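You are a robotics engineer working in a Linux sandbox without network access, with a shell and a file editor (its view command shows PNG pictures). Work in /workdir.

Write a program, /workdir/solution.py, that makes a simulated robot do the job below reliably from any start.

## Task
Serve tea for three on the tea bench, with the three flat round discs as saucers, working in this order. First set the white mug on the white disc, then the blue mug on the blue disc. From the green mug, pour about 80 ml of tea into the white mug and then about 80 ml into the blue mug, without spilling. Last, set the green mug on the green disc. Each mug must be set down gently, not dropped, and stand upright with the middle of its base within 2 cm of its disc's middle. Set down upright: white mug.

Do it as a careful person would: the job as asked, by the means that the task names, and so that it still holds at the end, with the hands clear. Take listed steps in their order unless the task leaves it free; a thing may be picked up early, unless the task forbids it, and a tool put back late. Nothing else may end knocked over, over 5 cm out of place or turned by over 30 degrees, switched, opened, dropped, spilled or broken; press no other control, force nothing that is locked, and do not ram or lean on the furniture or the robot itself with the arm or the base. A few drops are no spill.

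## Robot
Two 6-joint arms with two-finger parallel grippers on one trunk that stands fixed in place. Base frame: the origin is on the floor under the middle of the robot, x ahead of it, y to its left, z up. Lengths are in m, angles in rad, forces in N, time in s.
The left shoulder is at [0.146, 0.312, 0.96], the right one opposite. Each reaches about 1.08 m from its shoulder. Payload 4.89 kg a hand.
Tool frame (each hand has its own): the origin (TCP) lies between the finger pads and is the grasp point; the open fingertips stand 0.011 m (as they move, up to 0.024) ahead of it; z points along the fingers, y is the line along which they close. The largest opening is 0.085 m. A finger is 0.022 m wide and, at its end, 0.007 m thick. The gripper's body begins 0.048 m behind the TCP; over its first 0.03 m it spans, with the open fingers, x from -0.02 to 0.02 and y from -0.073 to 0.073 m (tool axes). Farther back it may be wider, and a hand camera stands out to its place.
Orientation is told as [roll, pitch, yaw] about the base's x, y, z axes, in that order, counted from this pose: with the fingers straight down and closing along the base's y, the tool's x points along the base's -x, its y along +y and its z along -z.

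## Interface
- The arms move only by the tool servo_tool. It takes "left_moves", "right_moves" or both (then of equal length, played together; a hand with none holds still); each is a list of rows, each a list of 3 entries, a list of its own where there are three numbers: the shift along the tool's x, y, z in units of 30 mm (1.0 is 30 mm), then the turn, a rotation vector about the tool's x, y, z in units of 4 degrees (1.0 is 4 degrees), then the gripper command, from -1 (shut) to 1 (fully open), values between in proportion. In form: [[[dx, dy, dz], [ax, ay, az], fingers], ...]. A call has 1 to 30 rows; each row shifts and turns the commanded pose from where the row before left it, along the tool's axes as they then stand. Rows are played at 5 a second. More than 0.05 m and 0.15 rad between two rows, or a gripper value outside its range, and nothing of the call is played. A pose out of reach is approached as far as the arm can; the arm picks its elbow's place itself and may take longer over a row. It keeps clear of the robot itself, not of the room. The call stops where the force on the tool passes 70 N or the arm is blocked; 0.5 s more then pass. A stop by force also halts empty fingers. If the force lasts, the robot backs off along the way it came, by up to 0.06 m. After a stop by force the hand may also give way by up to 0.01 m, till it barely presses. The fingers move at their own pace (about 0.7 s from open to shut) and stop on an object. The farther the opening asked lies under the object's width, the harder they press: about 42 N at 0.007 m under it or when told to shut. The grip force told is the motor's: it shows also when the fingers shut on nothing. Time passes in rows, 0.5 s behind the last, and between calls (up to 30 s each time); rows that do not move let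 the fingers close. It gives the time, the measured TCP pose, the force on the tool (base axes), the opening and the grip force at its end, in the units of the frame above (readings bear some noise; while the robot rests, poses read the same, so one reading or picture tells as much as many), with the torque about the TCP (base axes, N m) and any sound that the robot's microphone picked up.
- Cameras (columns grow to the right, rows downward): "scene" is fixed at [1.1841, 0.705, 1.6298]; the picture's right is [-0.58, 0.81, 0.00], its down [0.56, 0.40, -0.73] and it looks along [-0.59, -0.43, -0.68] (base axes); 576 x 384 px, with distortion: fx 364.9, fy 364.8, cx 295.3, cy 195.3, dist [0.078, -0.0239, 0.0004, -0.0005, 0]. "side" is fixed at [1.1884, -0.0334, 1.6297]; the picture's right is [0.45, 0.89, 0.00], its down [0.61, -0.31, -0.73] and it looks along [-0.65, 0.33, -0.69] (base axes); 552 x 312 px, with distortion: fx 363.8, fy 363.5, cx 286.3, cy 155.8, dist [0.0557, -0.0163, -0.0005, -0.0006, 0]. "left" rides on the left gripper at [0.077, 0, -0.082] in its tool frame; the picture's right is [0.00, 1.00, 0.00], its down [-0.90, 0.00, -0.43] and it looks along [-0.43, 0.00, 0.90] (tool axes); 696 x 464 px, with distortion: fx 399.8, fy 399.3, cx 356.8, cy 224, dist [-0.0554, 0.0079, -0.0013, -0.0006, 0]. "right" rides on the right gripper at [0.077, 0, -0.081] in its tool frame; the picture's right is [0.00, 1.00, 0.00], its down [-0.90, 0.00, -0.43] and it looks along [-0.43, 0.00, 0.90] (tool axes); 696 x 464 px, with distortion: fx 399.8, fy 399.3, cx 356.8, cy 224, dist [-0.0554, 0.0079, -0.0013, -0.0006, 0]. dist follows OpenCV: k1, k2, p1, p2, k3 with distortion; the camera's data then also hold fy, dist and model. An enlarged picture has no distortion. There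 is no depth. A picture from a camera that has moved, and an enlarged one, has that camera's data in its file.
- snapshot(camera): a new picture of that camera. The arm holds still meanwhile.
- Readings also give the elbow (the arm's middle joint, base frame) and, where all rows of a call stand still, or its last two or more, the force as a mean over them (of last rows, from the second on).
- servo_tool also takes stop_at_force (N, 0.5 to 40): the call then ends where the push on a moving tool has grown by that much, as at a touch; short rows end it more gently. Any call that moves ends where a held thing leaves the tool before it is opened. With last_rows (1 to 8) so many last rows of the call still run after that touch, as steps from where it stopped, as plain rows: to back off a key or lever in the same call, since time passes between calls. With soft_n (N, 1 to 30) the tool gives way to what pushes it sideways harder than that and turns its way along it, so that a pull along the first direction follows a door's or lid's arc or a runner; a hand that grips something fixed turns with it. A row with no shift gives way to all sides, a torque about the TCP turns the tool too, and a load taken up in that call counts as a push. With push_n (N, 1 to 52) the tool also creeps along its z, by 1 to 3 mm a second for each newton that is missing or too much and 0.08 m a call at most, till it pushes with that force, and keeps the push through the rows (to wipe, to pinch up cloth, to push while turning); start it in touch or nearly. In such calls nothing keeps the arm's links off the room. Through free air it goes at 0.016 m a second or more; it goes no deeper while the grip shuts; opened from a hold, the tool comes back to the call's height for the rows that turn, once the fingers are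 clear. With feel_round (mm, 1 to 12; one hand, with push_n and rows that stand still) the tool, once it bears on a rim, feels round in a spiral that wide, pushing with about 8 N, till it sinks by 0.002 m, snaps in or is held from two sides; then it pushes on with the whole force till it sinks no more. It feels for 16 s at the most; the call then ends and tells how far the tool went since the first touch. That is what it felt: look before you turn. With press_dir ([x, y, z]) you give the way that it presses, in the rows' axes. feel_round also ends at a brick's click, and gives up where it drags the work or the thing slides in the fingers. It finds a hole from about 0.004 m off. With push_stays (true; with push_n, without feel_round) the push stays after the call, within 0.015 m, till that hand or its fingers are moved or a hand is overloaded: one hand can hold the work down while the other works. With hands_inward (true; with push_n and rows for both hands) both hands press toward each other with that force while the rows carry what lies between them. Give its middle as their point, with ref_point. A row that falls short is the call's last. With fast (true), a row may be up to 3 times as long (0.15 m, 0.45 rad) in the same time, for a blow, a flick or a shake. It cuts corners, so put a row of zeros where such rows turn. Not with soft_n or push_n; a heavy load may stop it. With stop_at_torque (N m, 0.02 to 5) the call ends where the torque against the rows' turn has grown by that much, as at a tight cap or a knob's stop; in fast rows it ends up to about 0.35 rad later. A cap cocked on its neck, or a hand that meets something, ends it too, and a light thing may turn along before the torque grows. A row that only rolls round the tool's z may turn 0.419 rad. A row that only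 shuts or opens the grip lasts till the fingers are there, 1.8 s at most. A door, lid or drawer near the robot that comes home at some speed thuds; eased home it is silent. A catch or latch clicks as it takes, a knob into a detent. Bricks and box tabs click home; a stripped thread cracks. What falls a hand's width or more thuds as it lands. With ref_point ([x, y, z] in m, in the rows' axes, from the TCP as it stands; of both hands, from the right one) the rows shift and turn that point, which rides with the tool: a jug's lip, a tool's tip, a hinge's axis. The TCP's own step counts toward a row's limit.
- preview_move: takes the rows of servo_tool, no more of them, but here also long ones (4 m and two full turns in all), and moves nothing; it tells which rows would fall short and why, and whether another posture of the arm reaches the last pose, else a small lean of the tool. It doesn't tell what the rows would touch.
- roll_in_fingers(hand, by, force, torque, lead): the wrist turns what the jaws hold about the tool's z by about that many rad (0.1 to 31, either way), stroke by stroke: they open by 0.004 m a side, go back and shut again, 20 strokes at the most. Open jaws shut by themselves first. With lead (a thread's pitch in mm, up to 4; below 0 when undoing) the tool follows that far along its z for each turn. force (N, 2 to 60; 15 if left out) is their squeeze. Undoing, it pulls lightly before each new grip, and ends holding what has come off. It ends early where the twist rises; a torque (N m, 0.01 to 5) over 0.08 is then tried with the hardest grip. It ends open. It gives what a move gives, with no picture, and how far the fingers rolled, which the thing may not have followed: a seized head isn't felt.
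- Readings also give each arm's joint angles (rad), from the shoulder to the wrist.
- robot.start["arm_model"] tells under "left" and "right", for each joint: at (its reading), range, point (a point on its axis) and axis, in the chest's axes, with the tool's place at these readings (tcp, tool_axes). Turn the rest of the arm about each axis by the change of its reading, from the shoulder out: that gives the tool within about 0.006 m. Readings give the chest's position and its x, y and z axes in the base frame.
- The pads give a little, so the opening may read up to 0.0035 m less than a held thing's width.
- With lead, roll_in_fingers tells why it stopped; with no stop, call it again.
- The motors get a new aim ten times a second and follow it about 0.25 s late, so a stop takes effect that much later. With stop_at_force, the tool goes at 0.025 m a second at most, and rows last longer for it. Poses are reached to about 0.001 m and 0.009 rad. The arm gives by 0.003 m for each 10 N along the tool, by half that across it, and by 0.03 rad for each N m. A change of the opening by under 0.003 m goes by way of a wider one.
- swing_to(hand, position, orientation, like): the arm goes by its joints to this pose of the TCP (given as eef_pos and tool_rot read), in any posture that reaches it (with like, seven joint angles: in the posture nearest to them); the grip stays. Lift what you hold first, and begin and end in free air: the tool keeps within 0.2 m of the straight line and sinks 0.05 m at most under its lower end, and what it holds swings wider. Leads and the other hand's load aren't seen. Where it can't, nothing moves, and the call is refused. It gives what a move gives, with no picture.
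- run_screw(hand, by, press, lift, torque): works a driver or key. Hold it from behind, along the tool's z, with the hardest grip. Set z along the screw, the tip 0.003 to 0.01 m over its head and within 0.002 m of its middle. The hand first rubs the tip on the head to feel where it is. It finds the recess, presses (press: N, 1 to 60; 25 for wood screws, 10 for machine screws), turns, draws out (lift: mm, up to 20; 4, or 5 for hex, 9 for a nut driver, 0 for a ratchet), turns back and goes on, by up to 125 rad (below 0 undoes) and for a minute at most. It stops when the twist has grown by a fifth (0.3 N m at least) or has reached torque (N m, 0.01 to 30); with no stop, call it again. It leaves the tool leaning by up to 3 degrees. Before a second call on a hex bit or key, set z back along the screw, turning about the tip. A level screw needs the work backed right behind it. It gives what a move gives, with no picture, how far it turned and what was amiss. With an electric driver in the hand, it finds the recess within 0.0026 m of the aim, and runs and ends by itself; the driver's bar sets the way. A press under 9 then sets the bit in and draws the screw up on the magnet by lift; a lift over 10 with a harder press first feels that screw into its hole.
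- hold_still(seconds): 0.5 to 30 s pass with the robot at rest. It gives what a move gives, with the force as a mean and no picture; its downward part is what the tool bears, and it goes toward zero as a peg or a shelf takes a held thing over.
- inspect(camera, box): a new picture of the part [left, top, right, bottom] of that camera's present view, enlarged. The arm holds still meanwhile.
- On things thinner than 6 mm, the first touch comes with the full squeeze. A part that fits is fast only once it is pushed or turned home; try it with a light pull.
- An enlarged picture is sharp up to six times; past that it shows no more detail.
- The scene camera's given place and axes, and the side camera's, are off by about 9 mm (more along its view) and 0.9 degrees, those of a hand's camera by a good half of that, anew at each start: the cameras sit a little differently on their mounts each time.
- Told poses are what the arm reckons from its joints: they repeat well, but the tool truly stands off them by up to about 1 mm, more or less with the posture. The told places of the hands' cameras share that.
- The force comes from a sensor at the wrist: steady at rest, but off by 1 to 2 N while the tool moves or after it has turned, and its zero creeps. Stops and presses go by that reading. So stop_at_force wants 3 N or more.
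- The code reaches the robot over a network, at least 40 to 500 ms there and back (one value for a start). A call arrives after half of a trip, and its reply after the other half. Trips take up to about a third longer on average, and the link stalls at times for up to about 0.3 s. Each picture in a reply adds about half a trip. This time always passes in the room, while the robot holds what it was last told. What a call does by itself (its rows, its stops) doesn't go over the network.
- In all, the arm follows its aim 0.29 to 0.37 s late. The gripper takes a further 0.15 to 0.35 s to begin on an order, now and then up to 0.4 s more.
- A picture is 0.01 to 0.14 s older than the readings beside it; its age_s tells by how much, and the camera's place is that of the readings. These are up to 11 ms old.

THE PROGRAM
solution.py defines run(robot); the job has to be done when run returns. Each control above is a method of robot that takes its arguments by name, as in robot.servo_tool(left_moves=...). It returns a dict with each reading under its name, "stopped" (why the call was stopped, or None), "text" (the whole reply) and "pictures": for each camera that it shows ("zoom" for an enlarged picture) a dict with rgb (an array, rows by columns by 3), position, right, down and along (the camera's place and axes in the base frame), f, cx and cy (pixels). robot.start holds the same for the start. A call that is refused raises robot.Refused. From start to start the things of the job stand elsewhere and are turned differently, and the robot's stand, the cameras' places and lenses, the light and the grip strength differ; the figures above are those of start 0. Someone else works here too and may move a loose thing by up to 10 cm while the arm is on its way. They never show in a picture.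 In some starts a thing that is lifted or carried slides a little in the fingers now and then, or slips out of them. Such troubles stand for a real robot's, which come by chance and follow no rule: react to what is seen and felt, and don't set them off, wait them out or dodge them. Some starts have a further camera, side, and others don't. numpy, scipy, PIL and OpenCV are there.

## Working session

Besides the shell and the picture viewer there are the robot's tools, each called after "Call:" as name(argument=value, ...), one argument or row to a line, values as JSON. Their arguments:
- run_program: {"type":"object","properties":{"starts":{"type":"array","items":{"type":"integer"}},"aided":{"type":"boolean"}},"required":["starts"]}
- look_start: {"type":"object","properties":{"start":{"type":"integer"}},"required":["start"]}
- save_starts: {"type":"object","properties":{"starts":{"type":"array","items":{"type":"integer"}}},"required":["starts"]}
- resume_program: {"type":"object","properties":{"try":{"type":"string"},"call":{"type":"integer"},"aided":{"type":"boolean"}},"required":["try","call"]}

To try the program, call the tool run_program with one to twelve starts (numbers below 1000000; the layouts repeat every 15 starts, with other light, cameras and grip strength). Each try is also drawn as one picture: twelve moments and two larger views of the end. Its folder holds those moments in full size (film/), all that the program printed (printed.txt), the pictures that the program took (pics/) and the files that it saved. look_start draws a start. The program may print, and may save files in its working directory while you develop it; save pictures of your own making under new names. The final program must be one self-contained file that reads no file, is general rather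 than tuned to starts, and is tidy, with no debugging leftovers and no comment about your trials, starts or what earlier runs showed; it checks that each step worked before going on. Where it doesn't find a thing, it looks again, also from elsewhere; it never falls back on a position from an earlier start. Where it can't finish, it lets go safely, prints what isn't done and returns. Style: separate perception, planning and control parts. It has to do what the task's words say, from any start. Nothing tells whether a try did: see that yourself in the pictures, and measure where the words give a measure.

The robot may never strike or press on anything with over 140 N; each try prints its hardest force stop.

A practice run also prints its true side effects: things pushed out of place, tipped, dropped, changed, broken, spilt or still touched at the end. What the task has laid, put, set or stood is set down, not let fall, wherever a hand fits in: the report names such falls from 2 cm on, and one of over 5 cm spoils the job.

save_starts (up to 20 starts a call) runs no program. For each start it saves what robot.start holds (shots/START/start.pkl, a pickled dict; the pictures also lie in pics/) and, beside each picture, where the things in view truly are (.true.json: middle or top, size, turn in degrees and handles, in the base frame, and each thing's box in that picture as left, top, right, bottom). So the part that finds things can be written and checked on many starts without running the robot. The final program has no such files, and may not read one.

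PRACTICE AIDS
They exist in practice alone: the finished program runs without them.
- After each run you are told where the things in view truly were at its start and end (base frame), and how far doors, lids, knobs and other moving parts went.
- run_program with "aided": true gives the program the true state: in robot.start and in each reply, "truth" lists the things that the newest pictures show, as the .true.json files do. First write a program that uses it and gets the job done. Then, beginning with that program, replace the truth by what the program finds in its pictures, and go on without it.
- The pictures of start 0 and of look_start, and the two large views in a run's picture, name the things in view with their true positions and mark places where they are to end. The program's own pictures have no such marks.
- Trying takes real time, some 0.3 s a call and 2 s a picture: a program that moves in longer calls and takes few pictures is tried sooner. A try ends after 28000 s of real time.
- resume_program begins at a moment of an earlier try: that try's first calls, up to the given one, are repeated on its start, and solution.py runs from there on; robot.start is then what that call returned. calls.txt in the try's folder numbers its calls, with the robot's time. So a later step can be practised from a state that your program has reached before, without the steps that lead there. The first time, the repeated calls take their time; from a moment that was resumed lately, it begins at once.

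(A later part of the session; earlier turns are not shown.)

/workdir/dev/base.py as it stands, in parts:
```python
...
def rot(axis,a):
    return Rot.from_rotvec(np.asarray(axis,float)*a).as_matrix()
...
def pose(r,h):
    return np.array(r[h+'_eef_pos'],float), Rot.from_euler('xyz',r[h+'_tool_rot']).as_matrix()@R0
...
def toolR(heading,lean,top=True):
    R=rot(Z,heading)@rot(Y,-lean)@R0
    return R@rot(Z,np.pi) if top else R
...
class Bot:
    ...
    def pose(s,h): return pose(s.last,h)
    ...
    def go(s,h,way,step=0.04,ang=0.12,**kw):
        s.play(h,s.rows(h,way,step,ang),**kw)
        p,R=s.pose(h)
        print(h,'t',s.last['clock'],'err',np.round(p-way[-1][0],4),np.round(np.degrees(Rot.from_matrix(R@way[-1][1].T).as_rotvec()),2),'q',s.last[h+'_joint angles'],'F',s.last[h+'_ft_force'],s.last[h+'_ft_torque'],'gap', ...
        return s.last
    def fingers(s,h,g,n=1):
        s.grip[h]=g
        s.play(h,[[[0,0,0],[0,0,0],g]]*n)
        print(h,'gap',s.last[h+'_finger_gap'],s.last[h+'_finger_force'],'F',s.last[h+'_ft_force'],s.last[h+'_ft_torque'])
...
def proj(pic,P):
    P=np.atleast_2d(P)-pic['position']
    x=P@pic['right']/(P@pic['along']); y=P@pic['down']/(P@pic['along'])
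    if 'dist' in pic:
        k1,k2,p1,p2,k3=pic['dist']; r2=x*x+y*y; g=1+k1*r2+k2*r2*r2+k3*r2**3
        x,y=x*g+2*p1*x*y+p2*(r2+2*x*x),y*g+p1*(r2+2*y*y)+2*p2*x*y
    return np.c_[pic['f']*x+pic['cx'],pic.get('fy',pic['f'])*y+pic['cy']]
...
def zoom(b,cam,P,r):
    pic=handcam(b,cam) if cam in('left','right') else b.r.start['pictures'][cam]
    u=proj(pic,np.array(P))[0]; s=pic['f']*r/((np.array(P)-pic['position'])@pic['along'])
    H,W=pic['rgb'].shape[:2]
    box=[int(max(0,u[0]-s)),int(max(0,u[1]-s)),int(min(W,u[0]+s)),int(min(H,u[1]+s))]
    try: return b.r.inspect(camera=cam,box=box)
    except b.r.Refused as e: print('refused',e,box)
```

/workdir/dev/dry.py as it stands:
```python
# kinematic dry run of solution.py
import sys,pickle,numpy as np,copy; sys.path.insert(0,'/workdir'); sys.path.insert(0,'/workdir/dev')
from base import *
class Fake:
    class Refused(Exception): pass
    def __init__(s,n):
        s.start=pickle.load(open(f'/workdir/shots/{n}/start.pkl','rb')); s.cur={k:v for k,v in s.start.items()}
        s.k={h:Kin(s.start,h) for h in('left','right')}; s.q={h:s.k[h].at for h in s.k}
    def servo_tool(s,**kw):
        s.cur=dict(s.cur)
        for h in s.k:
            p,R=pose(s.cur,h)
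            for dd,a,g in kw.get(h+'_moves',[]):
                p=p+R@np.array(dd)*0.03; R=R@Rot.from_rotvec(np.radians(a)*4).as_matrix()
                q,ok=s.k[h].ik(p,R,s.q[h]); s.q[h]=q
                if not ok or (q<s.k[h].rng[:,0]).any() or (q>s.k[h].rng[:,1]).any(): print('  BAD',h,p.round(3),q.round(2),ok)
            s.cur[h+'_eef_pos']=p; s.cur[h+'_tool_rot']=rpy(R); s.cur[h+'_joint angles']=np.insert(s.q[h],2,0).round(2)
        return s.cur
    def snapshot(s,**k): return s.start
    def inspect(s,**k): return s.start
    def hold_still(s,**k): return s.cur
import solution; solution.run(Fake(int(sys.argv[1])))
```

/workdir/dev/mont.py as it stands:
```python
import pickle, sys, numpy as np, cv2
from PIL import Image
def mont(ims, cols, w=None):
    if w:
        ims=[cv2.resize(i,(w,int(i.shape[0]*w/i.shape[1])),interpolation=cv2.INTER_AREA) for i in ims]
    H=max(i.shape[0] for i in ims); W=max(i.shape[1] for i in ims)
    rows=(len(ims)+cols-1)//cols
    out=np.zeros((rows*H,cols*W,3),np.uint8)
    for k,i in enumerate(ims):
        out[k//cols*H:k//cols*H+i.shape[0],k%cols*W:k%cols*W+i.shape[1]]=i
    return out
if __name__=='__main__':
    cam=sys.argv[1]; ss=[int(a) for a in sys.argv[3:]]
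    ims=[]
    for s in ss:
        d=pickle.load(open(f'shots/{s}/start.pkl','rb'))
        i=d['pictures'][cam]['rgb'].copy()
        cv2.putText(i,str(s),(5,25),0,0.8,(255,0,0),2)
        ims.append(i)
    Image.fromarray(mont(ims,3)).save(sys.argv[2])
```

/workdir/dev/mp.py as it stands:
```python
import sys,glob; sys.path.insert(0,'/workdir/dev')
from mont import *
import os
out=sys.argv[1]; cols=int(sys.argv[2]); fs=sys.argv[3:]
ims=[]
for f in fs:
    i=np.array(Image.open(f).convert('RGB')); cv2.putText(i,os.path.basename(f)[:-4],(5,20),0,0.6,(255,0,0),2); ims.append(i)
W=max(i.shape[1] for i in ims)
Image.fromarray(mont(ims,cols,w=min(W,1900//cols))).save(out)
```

Call:
run_program(
  starts=[0],
  aided=true,
)

```text
start 0: the program ran to its end; ended at 28 s after 19 calls; force stops 0; side effects: none; picture: runs/003_start0/film.png
truly, at the start (base frame, m): mug middle [0.796, 0.127, 0.847], turned 180.0 degrees; wear disc middle [0.636, 0.135, 0.803], turned 18.0 degrees; enamel mug middle [0.839, 0.477, 0.84], turned 180.0 degrees; wear disc middle [0.685, 0.307, 0.803], turned 11.0 degrees; enamel mug middle [0.671, 0.624, 0.84], turned 180.0 degrees; wear disc middle [0.656, 0.504, 0.803], turned 163.0 degrees
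truly, at the end (base frame, m): mug middle [0.796, 0.127, 0.847], turned 180.0 degrees; wear disc middle [0.636, 0.135, 0.803], turned 18.0 degrees; enamel mug middle [0.839, 0.477, 0.84], turned 180.0 degrees; wear disc middle [0.685, 0.307, 0.803], turned 11.0 degrees; enamel mug middle [0.671, 0.624, 0.84], turned 180.0 degrees; wear disc middle [0.656, 0.504, 0.803], turned 163.0 degrees; kettle switch middle [0.914, 0.162, 0.838], turned to 0.0 degrees (shut 0.0, open 14.0); kettle lid middle [1.011, 0.214, 1.015], turned to -0.0 degrees (shut 0.0, open 82.0); kettle middle [1.01, 0.186, 0.914], turned -90.0 degrees; kettle base middle [1.01, 0.218, 0.811], turned -90.0 degrees
truly, parts that move: spoons drawer slides from 0 (shut) to 429 (open) mm: 0 at the start, 0 to 0 on the way, 0 at the end; tea towels drawer slides from 0 (shut) to 429 (open) mm: -0 at the start, -0 to -0 on the way, -0 at the end; kettle lid turns from 0 (shut) to 82 (open) degrees: -0 at the start, -0 to -0 on the way, -0 at the end; kettle switch turns from 0 (shut) to 14 (open) degrees: 0 at the start, 0 to 0 on the way, 0 at the end; microwave door turns from 0 (shut) to 100 (open) degrees: 0 at the start, 0 to 0 on the way, 0 at the end
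left t 4.7 err [-0.0005  0.0006 -0.0004] [-0.23  0.   -0.13] q [-0.881, 0.918, 0.0, 0.937, 1.018, 1.023, -2.704] F [1.0, -1.1, -1.3] [-0.08, 0.08, -0.29] gap 0.0852 0.0
left t 8.6 err [ 0.0003 -0.0014  0.0003] [ 0.28 -0.27 -0.01] q [-0.326, 0.478, 0.0, 1.239, 1.649, 1.916, -1.36] F [0.3, 1.0, -2.2] [-0.05, 0.2, -0.06] gap 0.0852 0.2
left t 12.2 err [-0.0001  0.0005 -0.0004] [-0.01  0.22 -0.07] q [-0.183, 0.482, 0.0, 1.386, 2.278, 1.712, -2.831] F [-0.2, 1.9, -2.9] [-0.2, -0.01, -0.3] gap 0.0852 0.0
left t 13.7 err [-0.0002 -0.0003  0.0001] [-0.11  0.03  0.26] q [-0.091, 0.454, 0.0, 1.874, 3.065, 1.873, -2.822] F [0.0, 2.1, -3.1] [-0.09, -0.07, -0.36] gap 0.0852 0.0
left t 16.3 err [ 0.0002  0.0007 -0.0006] [-0.03 -0.18 -0.19] q [-0.321, -0.361, 0.0, 2.145, 2.166, 1.791, -2.637] F [0.0, 1.9, -3.7] [-0.09, 0.02, -0.24] gap 0.0852 0.0
right t 20.6 err [-0.0003 -0.0005  0.0005] [-0.35 -0.01  0.24] q [0.143, 0.817, 0.0, 1.41, 2.639, 0.682, -1.059] F [-0.8, 0.0, 1.5] [-0.07, -0.22, -0.01] gap 0.0852 0.0
right t 25.7 err [ 0.0016 -0.0009  0.0005] [ 0.02  0.13 -0.52] q [0.583, 0.998, 0.0, 0.339, 1.658, 1.868, -2.424] F [-0.3, -4.1, 0.1] [0.7, -0.29, 0.26] gap 0.0852 0.0
right t 27.4 err [-0.0005  0.0008  0.0002] [ 0.44 -0.32  0.41] q [0.654, 0.759, 0.0, 1.271, 2.71, 2.009, -2.649] F [0.5, -3.9, 0.6] [0.55, -0.08, 0.42] gap 0.0852 0.1
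```

```bash
cd /workdir; ls runs/003_start0/pics/*.png; cat > dev/util.py <<'E'
import json,glob,sys,numpy as np,cv2,os
sys.path.insert(0,'/workdir/dev')
from PIL import Image
from mont import mont
def load(f):
    f=f[:-4] if f.endswith('.png') else f
    p=json.load(open(f+'.json'))
    for k in('position','right','down','along','dist'):
        if k in p: p[k]=np.array(p[k],float)
    p['rgb']=np.array(Image.open(f+'.png').convert('RGB')); p['file']=f; return p
def save(im,f='/workdir/dev/m.png'): Image.fromarray(im).save(f)
E
python3 - <<'E'
import sys; sys.path.insert(0,'dev')
from util import *; from base import *
fs=sorted(glob.glob('runs/003_start0/pics/*zoom.png'))
ims=[]
for f,c in [(fs[0],(0.687,0.624)),(fs[4],(0.815,0.127))]:
    p=load(f); im=cv2.resize(p['rgb'],None,fx=1.35,fy=1.35,interpolation=cv2.INTER_CUBIC)
    for dx in np.arange(-0.08,0.051,0.01):
        for z in np.arange(0.8,0.901,0.01):
            u=proj(p,np.array([c[0]+dx,c[1],z]))[0]*1.35
            cv2.circle(im,(int(u[0]),int(u[1])),2,(255,0,0) if abs(dx)>1e-6 else (255,255,0),-1)
    ims.append(im)
save(mont(ims,2))
E
python3 dev/mp.py dev/m2.png 3 $(ls runs/003_start0/pics/*zoom.png | sed -n '2p;3p;4p;6p;7p') $(ls runs/003_start0/pics/*right.png | tail -1)
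```

```text
runs/003_start0/pics/000_left.png
runs/003_start0/pics/000_right.png
runs/003_start0/pics/000_scene.png
runs/003_start0/pics/000_side.png
runs/003_start0/pics/002_zoom.png
runs/003_start0/pics/003_scene.png
runs/003_start0/pics/005_zoom.png
runs/003_start0/pics/008_zoom.png
runs/003_start0/pics/010_zoom.png
runs/003_start0/pics/014_zoom.png
runs/003_start0/pics/015_scene.png
runs/003_start0/pics/017_zoom.png
runs/003_start0/pics/020_zoom.png
runs/003_start0/pics/021_right.png
runs/003_start0/pics/022_scene.png
```

View /workdir/dev/m.png

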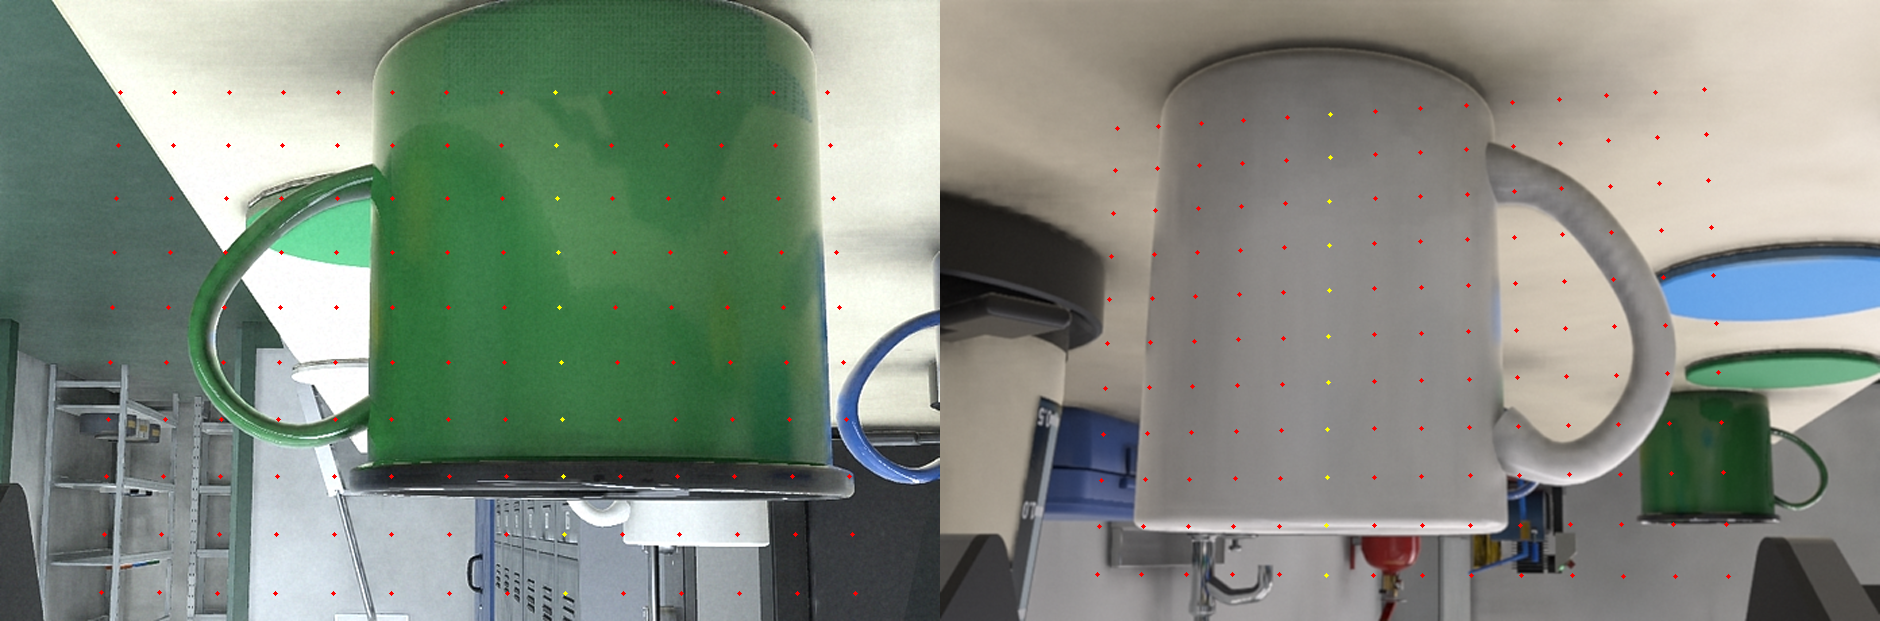

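View /workdir/dev/m2.png

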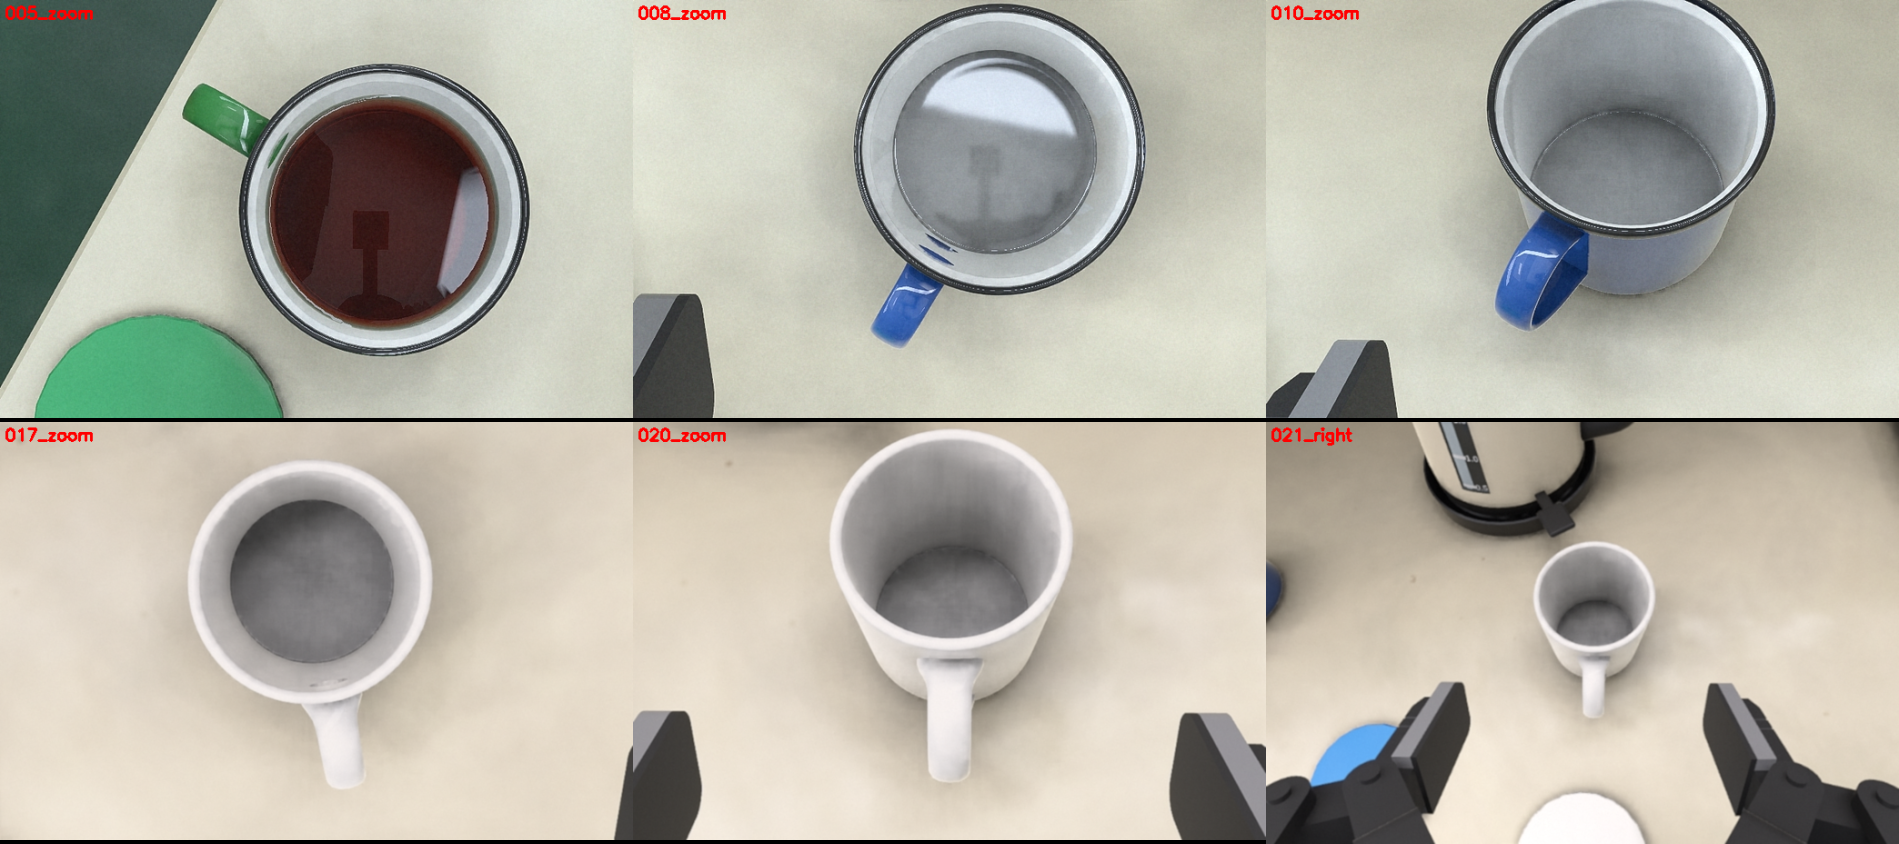

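```bash
cd /workdir; cat > dev/e3.py <<'E'
d=np.radians
def tr(r,tag=''):
    for t in r.get('truth',[]):
        if 'mug' in t['name']: print('   T',tag,{k:v for k,v in t.items() if k not in('size',)})
def run(robot):
    b=Bot(robot)
    W=np.array([0.815,0.127,0.8]); B=np.array([0.855,0.477,0.8]); G=np.array([0.687,0.624,0.8])
    DW=np.array([0.636,0.135,0.806]); DB=np.array([0.685,0.307,0.806])
    def gp(base,head,r,z,lean=40): return base+rot(Z,head)@np.array([-r,0,z]),toolR(head,d(lean))
    p,R=b.pose('right')
    b.go('right',[([0.55,-0.1,1.15],R@rot(Z,1.2)),([0.6,-0.05,1.15],R@rot(Z,2.4))])
    p,R=gp(W,0,0.068,0.056)
    b.go('right',[(p-0.06*R[:,2]+0.08*Z,R),(p-0.06*R[:,2],R)])
    b.go('right',[(p,R)],step=0.015)
    b.fingers('right',-1)
    tr(robot.snapshot(camera='right'),'closed')
    b.go('right',[(p+0.03*Z,R)],step=0.005)
    tr(b.last,'nopic')
    tr(robot.snapshot(camera='right'),'lifted')
    p,R=gp(DW,0,0.068,0.056)
    b.go('right',[(p+0.025*Z,R)],step=0.02)
    tr(b.last,'carried')
    b.go('right',[(p-0.005*Z,R)],step=0.002,stop_at_force=4)
    print(b.last['text'][:300])
    tr(b.last,'down')
    b.fingers('right',0.3)
    b.go('right',[(p-0.06*R[:,2],R),(p-0.06*R[:,2]+0.1*Z-0.25*Y,R)],step=0.03)
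    tr(robot.snapshot(camera='scene'),'left it')
    p,R=b.pose('left')
    b.go('left',[([0.55,0.55,1.15],R@rot(Z,-1.2)),([0.6,0.55,1.15],R@rot(Z,-2.4))])
    p,R=gp(B,0,0.068,0.052)
    b.go('left',[(p-0.06*R[:,2]+0.08*Z,R),(p-0.06*R[:,2],R)])
    b.go('left',[(p,R)],step=0.015)
    b.fingers('left',-1)
    tr(robot.snapshot(camera='left'),'closed')
    robot.snapshot(camera='scene')
    b.go('left',[(p+0.03*Z,R)],step=0.005)
    tr(robot.snapshot(camera='left'),'lifted')
    p,R=gp(DB,d(-15),0.068,0.052)
    b.go('left',[(p+0.025*Z,R)],step=0.02)
    b.go('left',[(p-0.005*Z,R)],step=0.002,stop_at_force=4)
    tr(b.last,'down')
    robot.snapshot(camera='side')
    b.fingers('left',1)
    b.go('left',[(p-0.06*R[:,2],R),(p-0.06*R[:,2]+0.08*Z,R)],step=0.03)
    p,R=gp(G,0,0.068,0.052)
    b.go('left',[(p-0.06*R[:,2]+0.08*Z,R),(p-0.06*R[:,2],R)])
    b.go('left',[(p,R)],step=0.015)
    print(robot.hold_still(seconds=1).get('left_mean force'))
    b.fingers('left',-1)
    tr(robot.snapshot(camera='left'),'closed')
    b.go('left',[(p+0.03*Z,R)],step=0.003)
    print(robot.hold_still(seconds=1).get('left_mean force'))
    tr(robot.snapshot(camera='left'),'lifted')
    for k in range(3):
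        r=robot.hold_still(seconds=10); print(r.get('left_mean force'),r['left_ft_torque'])
        tr(robot.snapshot(camera='left'),'held')
    zoom(b,'side',G+0.07*Z,0.12)
E
cat dev/base.py dev/e3.py > solution.py; python3 dev/dry.py 0 | cut -c1-120 | grep -E "BAD|Error|err"
```

```text
right t 0.0 err [ 0. -0. -0.] [ 0.  0. -0.] q [0.39 0.36 0.   1.12 1.48 1.57 2.79] F [0.0, 0.0, 0.0] [0.0, 0.0, 0.0] gap
  BAD right [0.636 0.009 1.094] [0.47 0.4  1.28 1.92 1.62 3.1 ] True
  BAD right [0.648 0.029 1.075] [0.5  0.43 1.32 2.05 1.66 3.2 ] True
  BAD right [0.66  0.048 1.057] [0.53 0.47 1.34 2.18 1.71 3.3 ] True
  BAD right [0.672 0.068 1.038] [0.56 0.53 1.35 2.3  1.76 3.4 ] True
  BAD right [0.684 0.088 1.019] [0.59 0.59 1.34 2.41 1.82 3.49] True
  BAD right [0.696 0.107 1.001] [0.62 0.66 1.31 2.51 1.9  3.59] True
  BAD right [0.708 0.127 0.982] [0.65 0.73 1.27 2.59 1.97 3.67] True
  BAD right [0.708 0.127 0.942] [0.65 0.78 1.3  2.67 1.97 3.67] True
  BAD right [0.708 0.127 0.902] [0.65 0.83 1.32 2.74 1.97 3.67] True
right t 0.0 err [-0. -0. -0.] [-0. -0. -0.] q [0.65 0.83 0.   1.32 2.74 1.97 3.67] F [0.0, 0.0, 0.0] [0.0, 0.0, 0.0] gap
  BAD right [0.718 0.127 0.89 ] [0.65 0.86 1.3  2.75 1.97 3.67] True
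  BAD right [0.728 0.127 0.879] [0.64 0.89 1.28 2.76 1.96 3.66] True
  BAD right [0.737 0.127 0.867] [0.63 0.92 1.25 2.77 1.96 3.65] True
  BAD right [0.747 0.127 0.856] [0.62 0.95 1.22 2.77 1.96 3.64] True
right t 0.0 err [ 0. -0.  0.] [-0. -0. -0.] q [0.62 0.95 0.   1.22 2.77 1.96 3.64] F [0.0, 0.0, 0.0] [0.0, 0.0, 0.0] gap
  BAD right [0.747 0.127 0.856] [0.62 0.95 1.22 2.77 1.96 3.64] True
  BAD right [0.747 0.127 0.861] [0.62 0.94 1.22 2.76 1.96 3.64] True
  BAD right [0.747 0.127 0.866] [0.62 0.94 1.22 2.76 1.96 3.64] True
  BAD right [0.747 0.127 0.871] [0.62 0.93 1.22 2.75 1.96 3.64] True
  BAD right [0.747 0.127 0.876] [0.62 0.92 1.22 2.74 1.96 3.64] True
  BAD right [0.747 0.127 0.881] [0.62 0.91 1.22 2.73 1.96 3.64] True
  BAD right [0.747 0.127 0.886] [0.62 0.91 1.22 2.72 1.96 3.64] True
right t 0.0 err [ 0. -0.  0.] [-0. -0. -0.] q [0.62 0.91 0.   1.22 2.72 1.96 3.64] F [0.0, 0.0, 0.0] [0.0, 0.0, 0.0] gap
  BAD right [0.727 0.128 0.886] [0.64 0.88 1.27 2.75 1.96 3.66] True
  BAD right [0.707 0.129 0.886] [0.66 0.85 1.33 2.76 1.97 3.68] True
  BAD right [0.687 0.13  0.886] [0.68 0.82 1.38 2.78 1.98 3.69] True
  BAD right [0.667 0.131 0.886] [0.69 0.8  1.43 2.8  1.99 3.71] True
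  BAD right [0.648 0.131 0.887] [0.71 0.78 1.47 2.81 2.01 3.73] True
  BAD right [0.628 0.132 0.887] [0.73 0.75 1.51 2.82 2.02 3.75] True
  BAD right [0.608 0.133 0.887] [0.76 0.73 1.55 2.83 2.03 3.77] True
  BAD right [0.588 0.134 0.887] [0.78 0.71 1.59 2.84 2.04 3.79] True
  BAD right [0.568 0.135 0.887] [0.8  0.69 1.63 2.85 2.05 3.81] True
right t 0.0 err [ 0. -0. -0.] [-0. -0. -0.] q [0.8  0.69 0.   1.63 2.85 2.05 3.81] F [0.0, 0.0, 0.0] [0.0, 0.0, 0.0] gap
  BAD right [0.568 0.135 0.885] [0.8  0.69 1.63 2.85 2.05 3.81] True
  BAD right [0.568 0.135 0.883] [0.8  0.69 1.63 2.85 2.05 3.81] True
  BAD right [0.568 0.135 0.881] [0.8  0.7  1.63 2.86 2.05 3.81] True
  BAD right [0.568 0.135 0.879] [0.8  0.7  1.63 2.86 2.05 3.81] True
  BAD right [0.568 0.135 0.877] [0.8  0.7  1.63 2.87 2.05 3.81] True
  BAD right [0.568 0.135 0.875] [0.8  0.71 1.63 2.87 2.05 3.81] True
  BAD right [0.568 0.135 0.873] [0.8  0.71 1.63 2.87 2.05 3.81] True
  BAD right [0.568 0.135 0.871] [0.8  0.71 1.63 2.88 2.05 3.81] True
  BAD right [0.568 0.135 0.869] [0.8  0.72 1.64 2.88 2.05 3.81] True
  BAD right [0.568 0.135 0.867] [0.8  0.72 1.64 2.89 2.05 3.81] True
  BAD right [0.568 0.135 0.865] [0.8  0.72 1.64 2.89 2.05 3.81] True
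  BAD right [0.568 0.135 0.863] [0.8  0.73 1.64 2.89 2.05 3.81] True
  BAD right [0.568 0.135 0.861] [0.8  0.73 1.64 2.9  2.05 3.81] True
  BAD right [0.568 0.135 0.859] [0.8  0.73 1.64 2.9  2.05 3.81] True
  BAD right [0.568 0.135 0.857] [0.8  0.74 1.64 2.91 2.05 3.81] True
right t 0.0 err [ 0. -0. -0.] [-0. -0. -0.] q [0.8  0.74 0.   1.64 2.91 2.05 3.81] F [0.0, 0.0, 0.0] [0.0, 0.0, 0.0] gap
  BAD right [0.568 0.135 0.857] [0.8  0.74 1.64 2.91 2.05 3.81] True
  BAD right [0.555 0.135 0.874] [0.81 0.7  1.66 2.88 2.06 3.82] True
  BAD right [0.542 0.135 0.891] [0.83 0.66 1.68 2.85 2.06 3.84] True
  BAD right [0.529 0.135 0.908] [0.84 0.61 1.69 2.81 2.07 3.85] True
  BAD right [0.529 0.107 0.919] [0.81 0.56 1.76 2.84 2.06 3.82] True
  BAD right [0.529 0.079 0.93 ] [0.78 0.5  1.83 2.86 2.04 3.79] True
  BAD right [0.529 0.052 0.941] [0.75 0.44 1.89 2.88 2.02 3.76] True
  BAD right [0.529 0.024 0.952] [0.71 0.38 1.95 2.9  2.   3.72] True
  BAD right [ 0.529 -0.004  0.964] [0.66 0.32 2.   2.91 1.98 3.68] True
  BAD right [ 0.529 -0.032  0.975] [0.62 0.26 2.05 2.92 1.95 3.64] True
  BAD right [ 0.529 -0.059  0.986] [0.57 0.2  2.1  2.92 1.93 3.6 ] True
  BAD right [ 0.529 -0.087  0.997] [0.52 0.14 2.14 2.92 1.89 3.55] True
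  BAD right [ 0.529 -0.115  1.008] [0.46 0.08 2.18 2.91 1.86 3.5 ] True
right t 0.0 err [ 0.  0. -0.] [-0. -0. -0.] q [0.46 0.08 0.   2.18 2.91 1.86 3.5 ] F [0.0, 0.0, 0.0] [0.0, 0.0, 0.0] gap
left t 0.0 err [ 0. -0. -0.] [ 0.  0. -0.] q [-0.48  0.11  0.    1.43  1.55  1.57  1.92] F [0.0, 0.0, 0.0] [0.0, 0.0, 0.
left t 0.0 err [-0.  0. -0.] [-0. -0. -0.] q [-0.36  0.5   0.    1.99  3.16  1.34  2.86] F [0.0, 0.0, 0.0] [0.0, 0.0, 0.
left t 0.0 err [0. 0. 0.] [-0. -0. -0.] q [-0.34  0.65  0.    1.89  3.21  1.36  2.88] F [0.0, 0.0, 0.0] [0.0, 0.0, 0.0] 
left t 0.0 err [0. 0. 0.] [-0. -0. -0.] q [-0.34  0.59  0.    1.88  3.14  1.36  2.88] F [0.0, 0.0, 0.0] [0.0, 0.0, 0.0] 
left t 0.0 err [-0.  0.  0.] [-0.  0. -0.] q [-0.2   0.34  0.    2.36  3.34  1.28  2.78] F [0.0, 0.0, 0.0] [0.0, 0.0, 0.
left t 0.0 err [-0.  0.  0.] [0. 0. 0.] q [-0.2   0.43  0.    2.36  3.44  1.28  2.78] F [0.0, 0.0, 0.0] [0.0, 0.0, 0.0] 
left t 0.0 err [ 0.  0. -0.] [ 0. -0.  0.] q [-0.25 -0.03  0.    2.37  2.98  1.25  2.74] F [0.0, 0.0, 0.0] [0.0, 0.0, 0.
left t 0.0 err [ 0.  0. -0.] [-0. -0. -0.] q [-0.84  0.26  0.    2.35  3.12  1.07  2.44] F [0.0, 0.0, 0.0] [0.0, 0.0, 0.
left t 0.0 err [-0.  0.  0.] [-0. -0. -0.] q [-0.77  0.45  0.    2.27  3.26  1.11  2.5 ] F [0.0, 0.0, 0.0] [0.0, 0.0, 0.
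left t 0.0 err [-0.  0.  0.] [-0. -0. -0.] q [-0.77  0.37  0.    2.26  3.17  1.11  2.5 ] F [0.0, 0.0, 0.0] [0.0, 0.0, 0.
```

Call:
run_program(
  starts=[0],
  aided=true,
)

```text
start 0: the program ran to its end; ended at 94 s after 45 calls; force stops 0; side effects: mug is still touched; picture: runs/004_start0/film.png
truly, at the start (base frame, m): mug middle [0.796, 0.127, 0.847], turned 180.0 degrees; wear disc middle [0.636, 0.135, 0.803], turned 18.0 degrees; enamel mug middle [0.839, 0.477, 0.84], turned 180.0 degrees; wear disc middle [0.685, 0.307, 0.803], turned 11.0 degrees; enamel mug middle [0.671, 0.624, 0.84], turned 180.0 degrees; wear disc middle [0.656, 0.504, 0.803], turned 163.0 degrees
truly, at the end (base frame, m): mug middle [0.796, 0.127, 0.847], turned 180.0 degrees; wear disc middle [0.636, 0.135, 0.803], turned 18.0 degrees; enamel mug middle [0.67, 0.311, 0.846], turned 165.0 degrees; wear disc middle [0.685, 0.307, 0.803], turned 11.0 degrees; enamel mug middle [0.673, 0.623, 0.855], turned 180.0 degrees; wear disc middle [0.656, 0.504, 0.803], turned 163.0 degrees; spoons drawer middle [0.818, 0.6, 0.66], slid to 0.0 (shut 0.0, open 0.429); kettle switch middle [0.914, 0.162, 0.838], turned to 0.0 degrees (shut 0.0, open 14.0); sponge middle [0.95, 0.83, 0.816]; kettle lid middle [1.011, 0.214, 1.015], turned to -0.0 degrees (shut 0.0, open 82.0)
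truly, parts that move: kettle switch turns from 0 (shut) to 14 (open) degrees: 0 at the start, 0 to 0 on the way, 0 at the end; kettle lid turns from 0 (shut) to 82 (open) degrees: -0 at the start, -0 to -0 on the way, -0 at the end; spoons drawer slides from 0 (shut) to 429 (open) mm: 0 at the start, 0 to 0 on the way, 0 at the end; tea towels drawer slides from 0 (shut) to 429 (open) mm: -0 at the start, -0 to -0 on the way, -0 at the end; lunch box lid turns from 0 (shut) to 105 (open) degrees: -0 at the start, -0 to -0 on the way, -0 at the end
s': [[0.743, 0.127, 0.855]]}
   T closed {'name': 'enamel mug', 'centre': [0.67, 0.311, 0.846], 'yaw': 165.0, 'tilt': 0, 'foot_top_z': [0.806, 0.886], 'handles': [[0.615, 0.325, 0.857]]}
   T closed {'name': 'enamel mug', 'centre': [0.671, 0.624, 0.84], 'yaw': 179.0, 'tilt': 0, 'foot_top_z': [0.8, 0.88], 'handles': [[0.615, 0.625, 0.851]]}
left t 60.0 err [ 0.001  -0.0003  0.0001] [0.04 0.18 0.13] q [-0.764, 0.367, 0.0, 2.255, 3.164, 1.112, 2.508] F [0.0, -0.2, -2.4] [0.02, 0.3, 0.02] gap 0.0128 41.6
[0.06, -0.31, -2.55]
   T lifted {'name': 'mug', 'centre': [0.796, 0.127, 0.847], 'yaw': 180.0, 'tilt': 0, 'foot_top_z': [0.8, 0.895], 'handles': [[0.743, 0.127, 0.855]]}
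   T lifted {'name': 'enamel mug', 'centre': [0.67, 0.311, 0.846], 'yaw': 165.0, 'tilt': 0, 'foot_top_z': [0.806, 0.886], 'handles': [[0.615, 0.325, 0.857]]}
   T lifted {'name': 'enamel mug', 'centre': [0.672, 0.623, 0.854], 'yaw': 180.0, 'tilt': 20, 'foot_top_z': [0.796, 0.913], 'handles': [[0.623, 0.624, 0.884]]}
[0.25, -0.38, -2.24] [0.02, 0.17, 0.03]
   T held {'name': 'mug', 'centre': [0.796, 0.127, 0.847], 'yaw': 180.0, 'tilt': 0, 'foot_top_z': [0.8, 0.895], 'handles': [[0.743, 0.127, 0.855]]}
   T held {'name': 'enamel mug', 'centre': [0.67, 0.311, 0.846], 'yaw': 165.0, 'tilt': 0, 'foot_top_z': [0.806, 0.886], 'handles': [[0.615, 0.325, 0.857]]}
   T held {'name': 'enamel mug', 'centre': [0.672, 0.623, 0.855], 'yaw': 180.0, 'tilt': 20, 'foot_top_z': [0.796, 0.913], 'handles': [[0.623, 0.623, 0.885]]}
[0.27, -0.37, -2.09] [0.03, 0.1, 0.03]
   T held {'name': 'mug', 'centre': [0.796, 0.127, 0.847], 'yaw': 180.0, 'tilt': 0, 'foot_top_z': [0.8, 0.895], 'handles': [[0.743, 0.127, 0.855]]}
   T held {'name': 'enamel mug', 'centre': [0.67, 0.311, 0.846], 'yaw': 165.0, 'tilt': 0, 'foot_top_z': [0.806, 0.886], 'handles': [[0.615, 0.325, 0.857]]}
   T held {'name': 'enamel mug', 'centre': [0.672, 0.623, 0.855], 'yaw': 180.0, 'tilt': 21, 'foot_top_z': [0.796, 0.913], 'handles': [[0.623, 0.623, 0.885]]}
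[0.24, -0.21, -1.91] [0.04, 0.16, 0.03]
   T held {'name': 'mug', 'centre': [0.796, 0.127, 0.847], 'yaw': 180.0, 'tilt': 0, 'foot_top_z': [0.8, 0.895], 'handles': [[0.743, 0.127, 0.855]]}
   T held {'name': 'enamel mug', 'centre': [0.67, 0.311, 0.846], 'yaw': 165.0, 'tilt': 0, 'foot_top_z': [0.806, 0.886], 'handles': [[0.615, 0.325, 0.857]]}
   T held {'name': 'enamel mug', 'centre': [0.673, 0.623, 0.855], 'yaw': 180.0, 'tilt': 21, 'foot_top_z': [0.796, 0.913], 'handles': [[0.623, 0.623, 0.885]]}
```

```bash
cd /workdir; grep -v "'name': 'mug'" runs/004_start0/printed.txt | cut -c1-230 | tail -60 | head -45;  python3 dev/mp.py dev/m.png 3 $(ls runs/004_start0/pics/*.png | tail -11 | sed -n '1,6p;9,11p')
```

```text
   T closed {'name': 'enamel mug', 'centre': [0.671, 0.624, 0.84], 'yaw': 180.0, 'tilt': 0, 'foot_top_z': [0.8, 0.88], 'handles': [[0.614, 0.624, 0.851]]}
right t 11.5 err [-0.1034 -0.1198  0.1944] [-9.85 24.68 28.9 ] q [0.457, 0.408, 0.0, 1.314, 1.97, 1.607, 3.063] F [0.2, 2.9, 0.1] [-0.55, 0.27, -0.05] gap 0.0 33.7
   T nopic {'name': 'enamel mug', 'centre': [0.839, 0.477, 0.84], 'yaw': 180.0, 'tilt': 0, 'foot_top_z': [0.8, 0.88], 'handles': [[0.782, 0.477, 0.851]]}
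   T nopic {'name': 'enamel mug', 'centre': [0.671, 0.624, 0.84], 'yaw': 180.0, 'tilt': 0, 'foot_top_z': [0.8, 0.88], 'handles': [[0.614, 0.624, 0.851]]}
   T lifted {'name': 'enamel mug', 'centre': [0.839, 0.477, 0.84], 'yaw': 180.0, 'tilt': 0, 'foot_top_z': [0.8, 0.88], 'handles': [[0.782, 0.477, 0.851]]}
   T lifted {'name': 'enamel mug', 'centre': [0.671, 0.624, 0.84], 'yaw': 180.0, 'tilt': 0, 'foot_top_z': [0.8, 0.88], 'handles': [[0.614, 0.624, 0.851]]}
right t 12.5 err [ 0.0744 -0.1261  0.1903] [-9.67 24.07 28.91] q [0.461, 0.405, 0.0, 1.33, 1.991, 1.607, 3.065] F [0.9, 3.0, 0.6] [-0.57, 0.39, -0.04] gap 0.0 34.0
   T carried {'name': 'enamel mug', 'centre': [0.839, 0.477, 0.84], 'yaw': 180.0, 'tilt': 0, 'foot_top_z': [0.8, 0.88], 'handles': [[0.782, 0.477, 0.851]]}
   T carried {'name': 'enamel mug', 'centre': [0.671, 0.624, 0.84], 'yaw': 180.0, 'tilt': 0, 'foot_top_z': [0.8, 0.88], 'handles': [[0.614, 0.624, 0.851]]}
right t 21.0 err [ 0.0594 -0.1234  0.1889] [-8.84 20.2  29.87] q [0.471, 0.372, 0.0, 1.491, 2.187, 1.602, 3.061] F [0.1, -0.1, 0.1] [-0.01, 0.01, 0.03] gap 0.0 34.3
clock: 21.0
left_eef_pos: [0.3709, 0.4947, 1.1885]
left_tool_rot: [0.0, 0.0, -0.004]
left_ft_force: [0.7, -0.3, 0.4]
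left_ft_torque: [0.07, 0.09, 0.01]
left_finger_gap: 0.0852
left_finger_force: 0.2
left_joint angles: [-0.668, -0.468, 0.0, 1.803, 1.337, 1.571, -0.67]
left_elbow: [-0.0859, 0.2958, 1.
   T down {'name': 'enamel mug', 'centre': [0.839, 0.477, 0.84], 'yaw': 180.0, 'tilt': 0, 'foot_top_z': [0.8, 0.88], 'handles': [[0.782, 0.477, 0.851]]}
   T down {'name': 'enamel mug', 'centre': [0.671, 0.624, 0.84], 'yaw': 180.0, 'tilt': 0, 'foot_top_z': [0.8, 0.88], 'handles': [[0.614, 0.624, 0.851]]}
right gap 0.0556 0.0 F [0.1, -0.4, 0.0] [0.06, 0.01, 0.03]
right t 23.4 err [0.0974 0.1276 0.0354] [-8.69 19.7  29.88] q [0.473, 0.37, 0.0, 1.503, 2.206, 1.6, 3.061] F [-0.6, -0.4, 0.5] [0.03, -0.07, 0.01] gap 0.0556 0.1
   T left it {'name': 'enamel mug', 'centre': [0.839, 0.477, 0.84], 'yaw': 180.0, 'tilt': 0, 'foot_top_z': [0.8, 0.88], 'handles': [[0.782, 0.477, 0.851]]}
   T left it {'name': 'enamel mug', 'centre': [0.671, 0.624, 0.84], 'yaw': 180.0, 'tilt': 0, 'foot_top_z': [0.8, 0.88], 'handles': [[0.614, 0.624, 0.851]]}
left t 28.5 err [-0.0001  0.0004  0.0002] [ 0.28  0.13 -0.11] q [-0.478, 0.112, 0.0, 1.433, 1.545, 1.576, 1.918] F [-0.1, -1.5, 4.4] [0.27, -0.17, 0.2] gap 0.0852 0.0
left t 31.4 err [ 0.0007 -0.0012  0.0009] [-0.31 -0.11  0.35] q [-0.358, 0.497, 0.0, 1.993, 3.159, 1.344, 2.873] F [0.4, -2.1, 3.8] [0.29, 0.21, 0.38] gap 0.0852 0.0
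left t 33.1 err [ 0.0008 -0.0005 -0.0004] [-0.31  0.01 -0.17] q [-0.337, 0.653, 0.0, 1.885, 3.208, 1.351, 2.882] F [0.3, -1.9, 4.2] [0.27, 0.25, 0.36] gap 0.0852 0.0
left gap 0.0128 41.6 F [0.3, -2.1, 3.7] [0.34, 0.18, 0.4]
   T closed {'name': 'enamel mug', 'centre': [0.839, 0.477, 0.84], 'yaw': 180.0, 'tilt': 0, 'foot_top_z': [0.8, 0.88], 'handles': [[0.782, 0.477, 0.851]]}
   T closed {'name': 'enamel mug', 'centre': [0.671, 0.624, 0.84], 'yaw': 180.0, 'tilt': 0, 'foot_top_z': [0.8, 0.88], 'handles': [[0.614, 0.624, 0.851]]}
left t 37.5 err [-0.0004 -0.0001 -0.    ] [ 0.09 -0.11 -0.13] q [-0.335, 0.592, 0.0, 1.883, 3.145, 1.358, 2.878] F [0.8, -1.9, 1.9] [0.29, 0.29, 0.33] gap 0.0128 41.6
   T lifted {'name': 'enamel mug', 'centre': [0.838, 0.477, 0.871], 'yaw': 180.0, 'tilt': 0, 'foot_top_z': [0.83, 0.911], 'handles': [[0.781, 0.477, 0.881]]}
   T lifted {'name': 'enamel mug', 'centre': [0.671, 0.624, 0.84], 'yaw': 180.0, 'tilt': 0, 'foot_top_z': [0.8, 0.88], 'handles': [[0.614, 0.624, 0.851]]}
left t 40.8 err [ 0.0004  0.     -0.    ] [0.19 0.37 0.2 ] q [-0.194, 0.333, 0.0, 2.353, 3.325, 1.29, 2.782] F [0.6, -1.7, 1.1] [0.36, 0.21, 0.33] gap 0.0128 42.0
STOP stopped in row 16 (left hand): the force on the tool changed by as much as was asked; the commanded pose now lies on the row's line, as far along as the tool got
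left t 44.8 err [ 0.0002 -0.0006  0.004 ] [-0.02 -0.4   0.2 ] q [-0.195, 0.421, 0.0, 2.367, 3.44, 1.283, 2.784] F [0.4, 0.0, 0.5] [0.03, 0.07, 0.03] gap 0.0128 41.7
   T down {'name': 'enamel mug', 'centre': [0.669, 0.311, 0.846], 'yaw': 165.0, 'tilt': 0, 'foot_top_z': [0.806, 0.887], 'handles': [[0.614, 0.325, 0.857]]}
   T down {'name': 'enamel mug', 'centre': [0.671, 0.624, 0.84], 'yaw': 180.0, 'tilt': 0, 'foot_top_z': [0.8, 0.88], 'handles': [[0.614, 0.624, 0.851]]}
left gap 0.0852 0.0 F [0.4, -0.3, 0.5] [0.05, 0.06, 0.03]
left t 48.7 err [-0.0002  0.0006 -0.0001] [ 0.05  0.17 -0.22] q [-0.248, -0.026, 0.0, 2.37, 2.972, 1.25, 2.733] F [0.4, -0.2, 0.4] [0.0, 0.07, 0.0] gap 0.0852 0.2
left t 51.4 err [ 0.0001 -0.0005 -0.0004] [-0.22  0.01 -0.21] q [-0.838, 0.257, 0.0, 2.346, 3.11, 1.07, 2.435] F [0.1, -0.8, 0.8] [0.07, 0.09, 0.09] gap 0.0852 0.0
left t 52.9 err [ 0.0003  0.0006 -0.0003] [ 0.09 -0.22 -0.13] q [-0.771, 0.452, 0.0, 2.267, 3.262, 1.103, 2.501] F [-0.2, -0.6, 0.9] [0.04, 0.07, 0.05] gap 0.0852 0.1
[-0.14, -0.38, 0.8]
left gap 0.0128 41.7 F [-0.2, -0.6, 1.3] [0.06, 0.12, 0.08]
```

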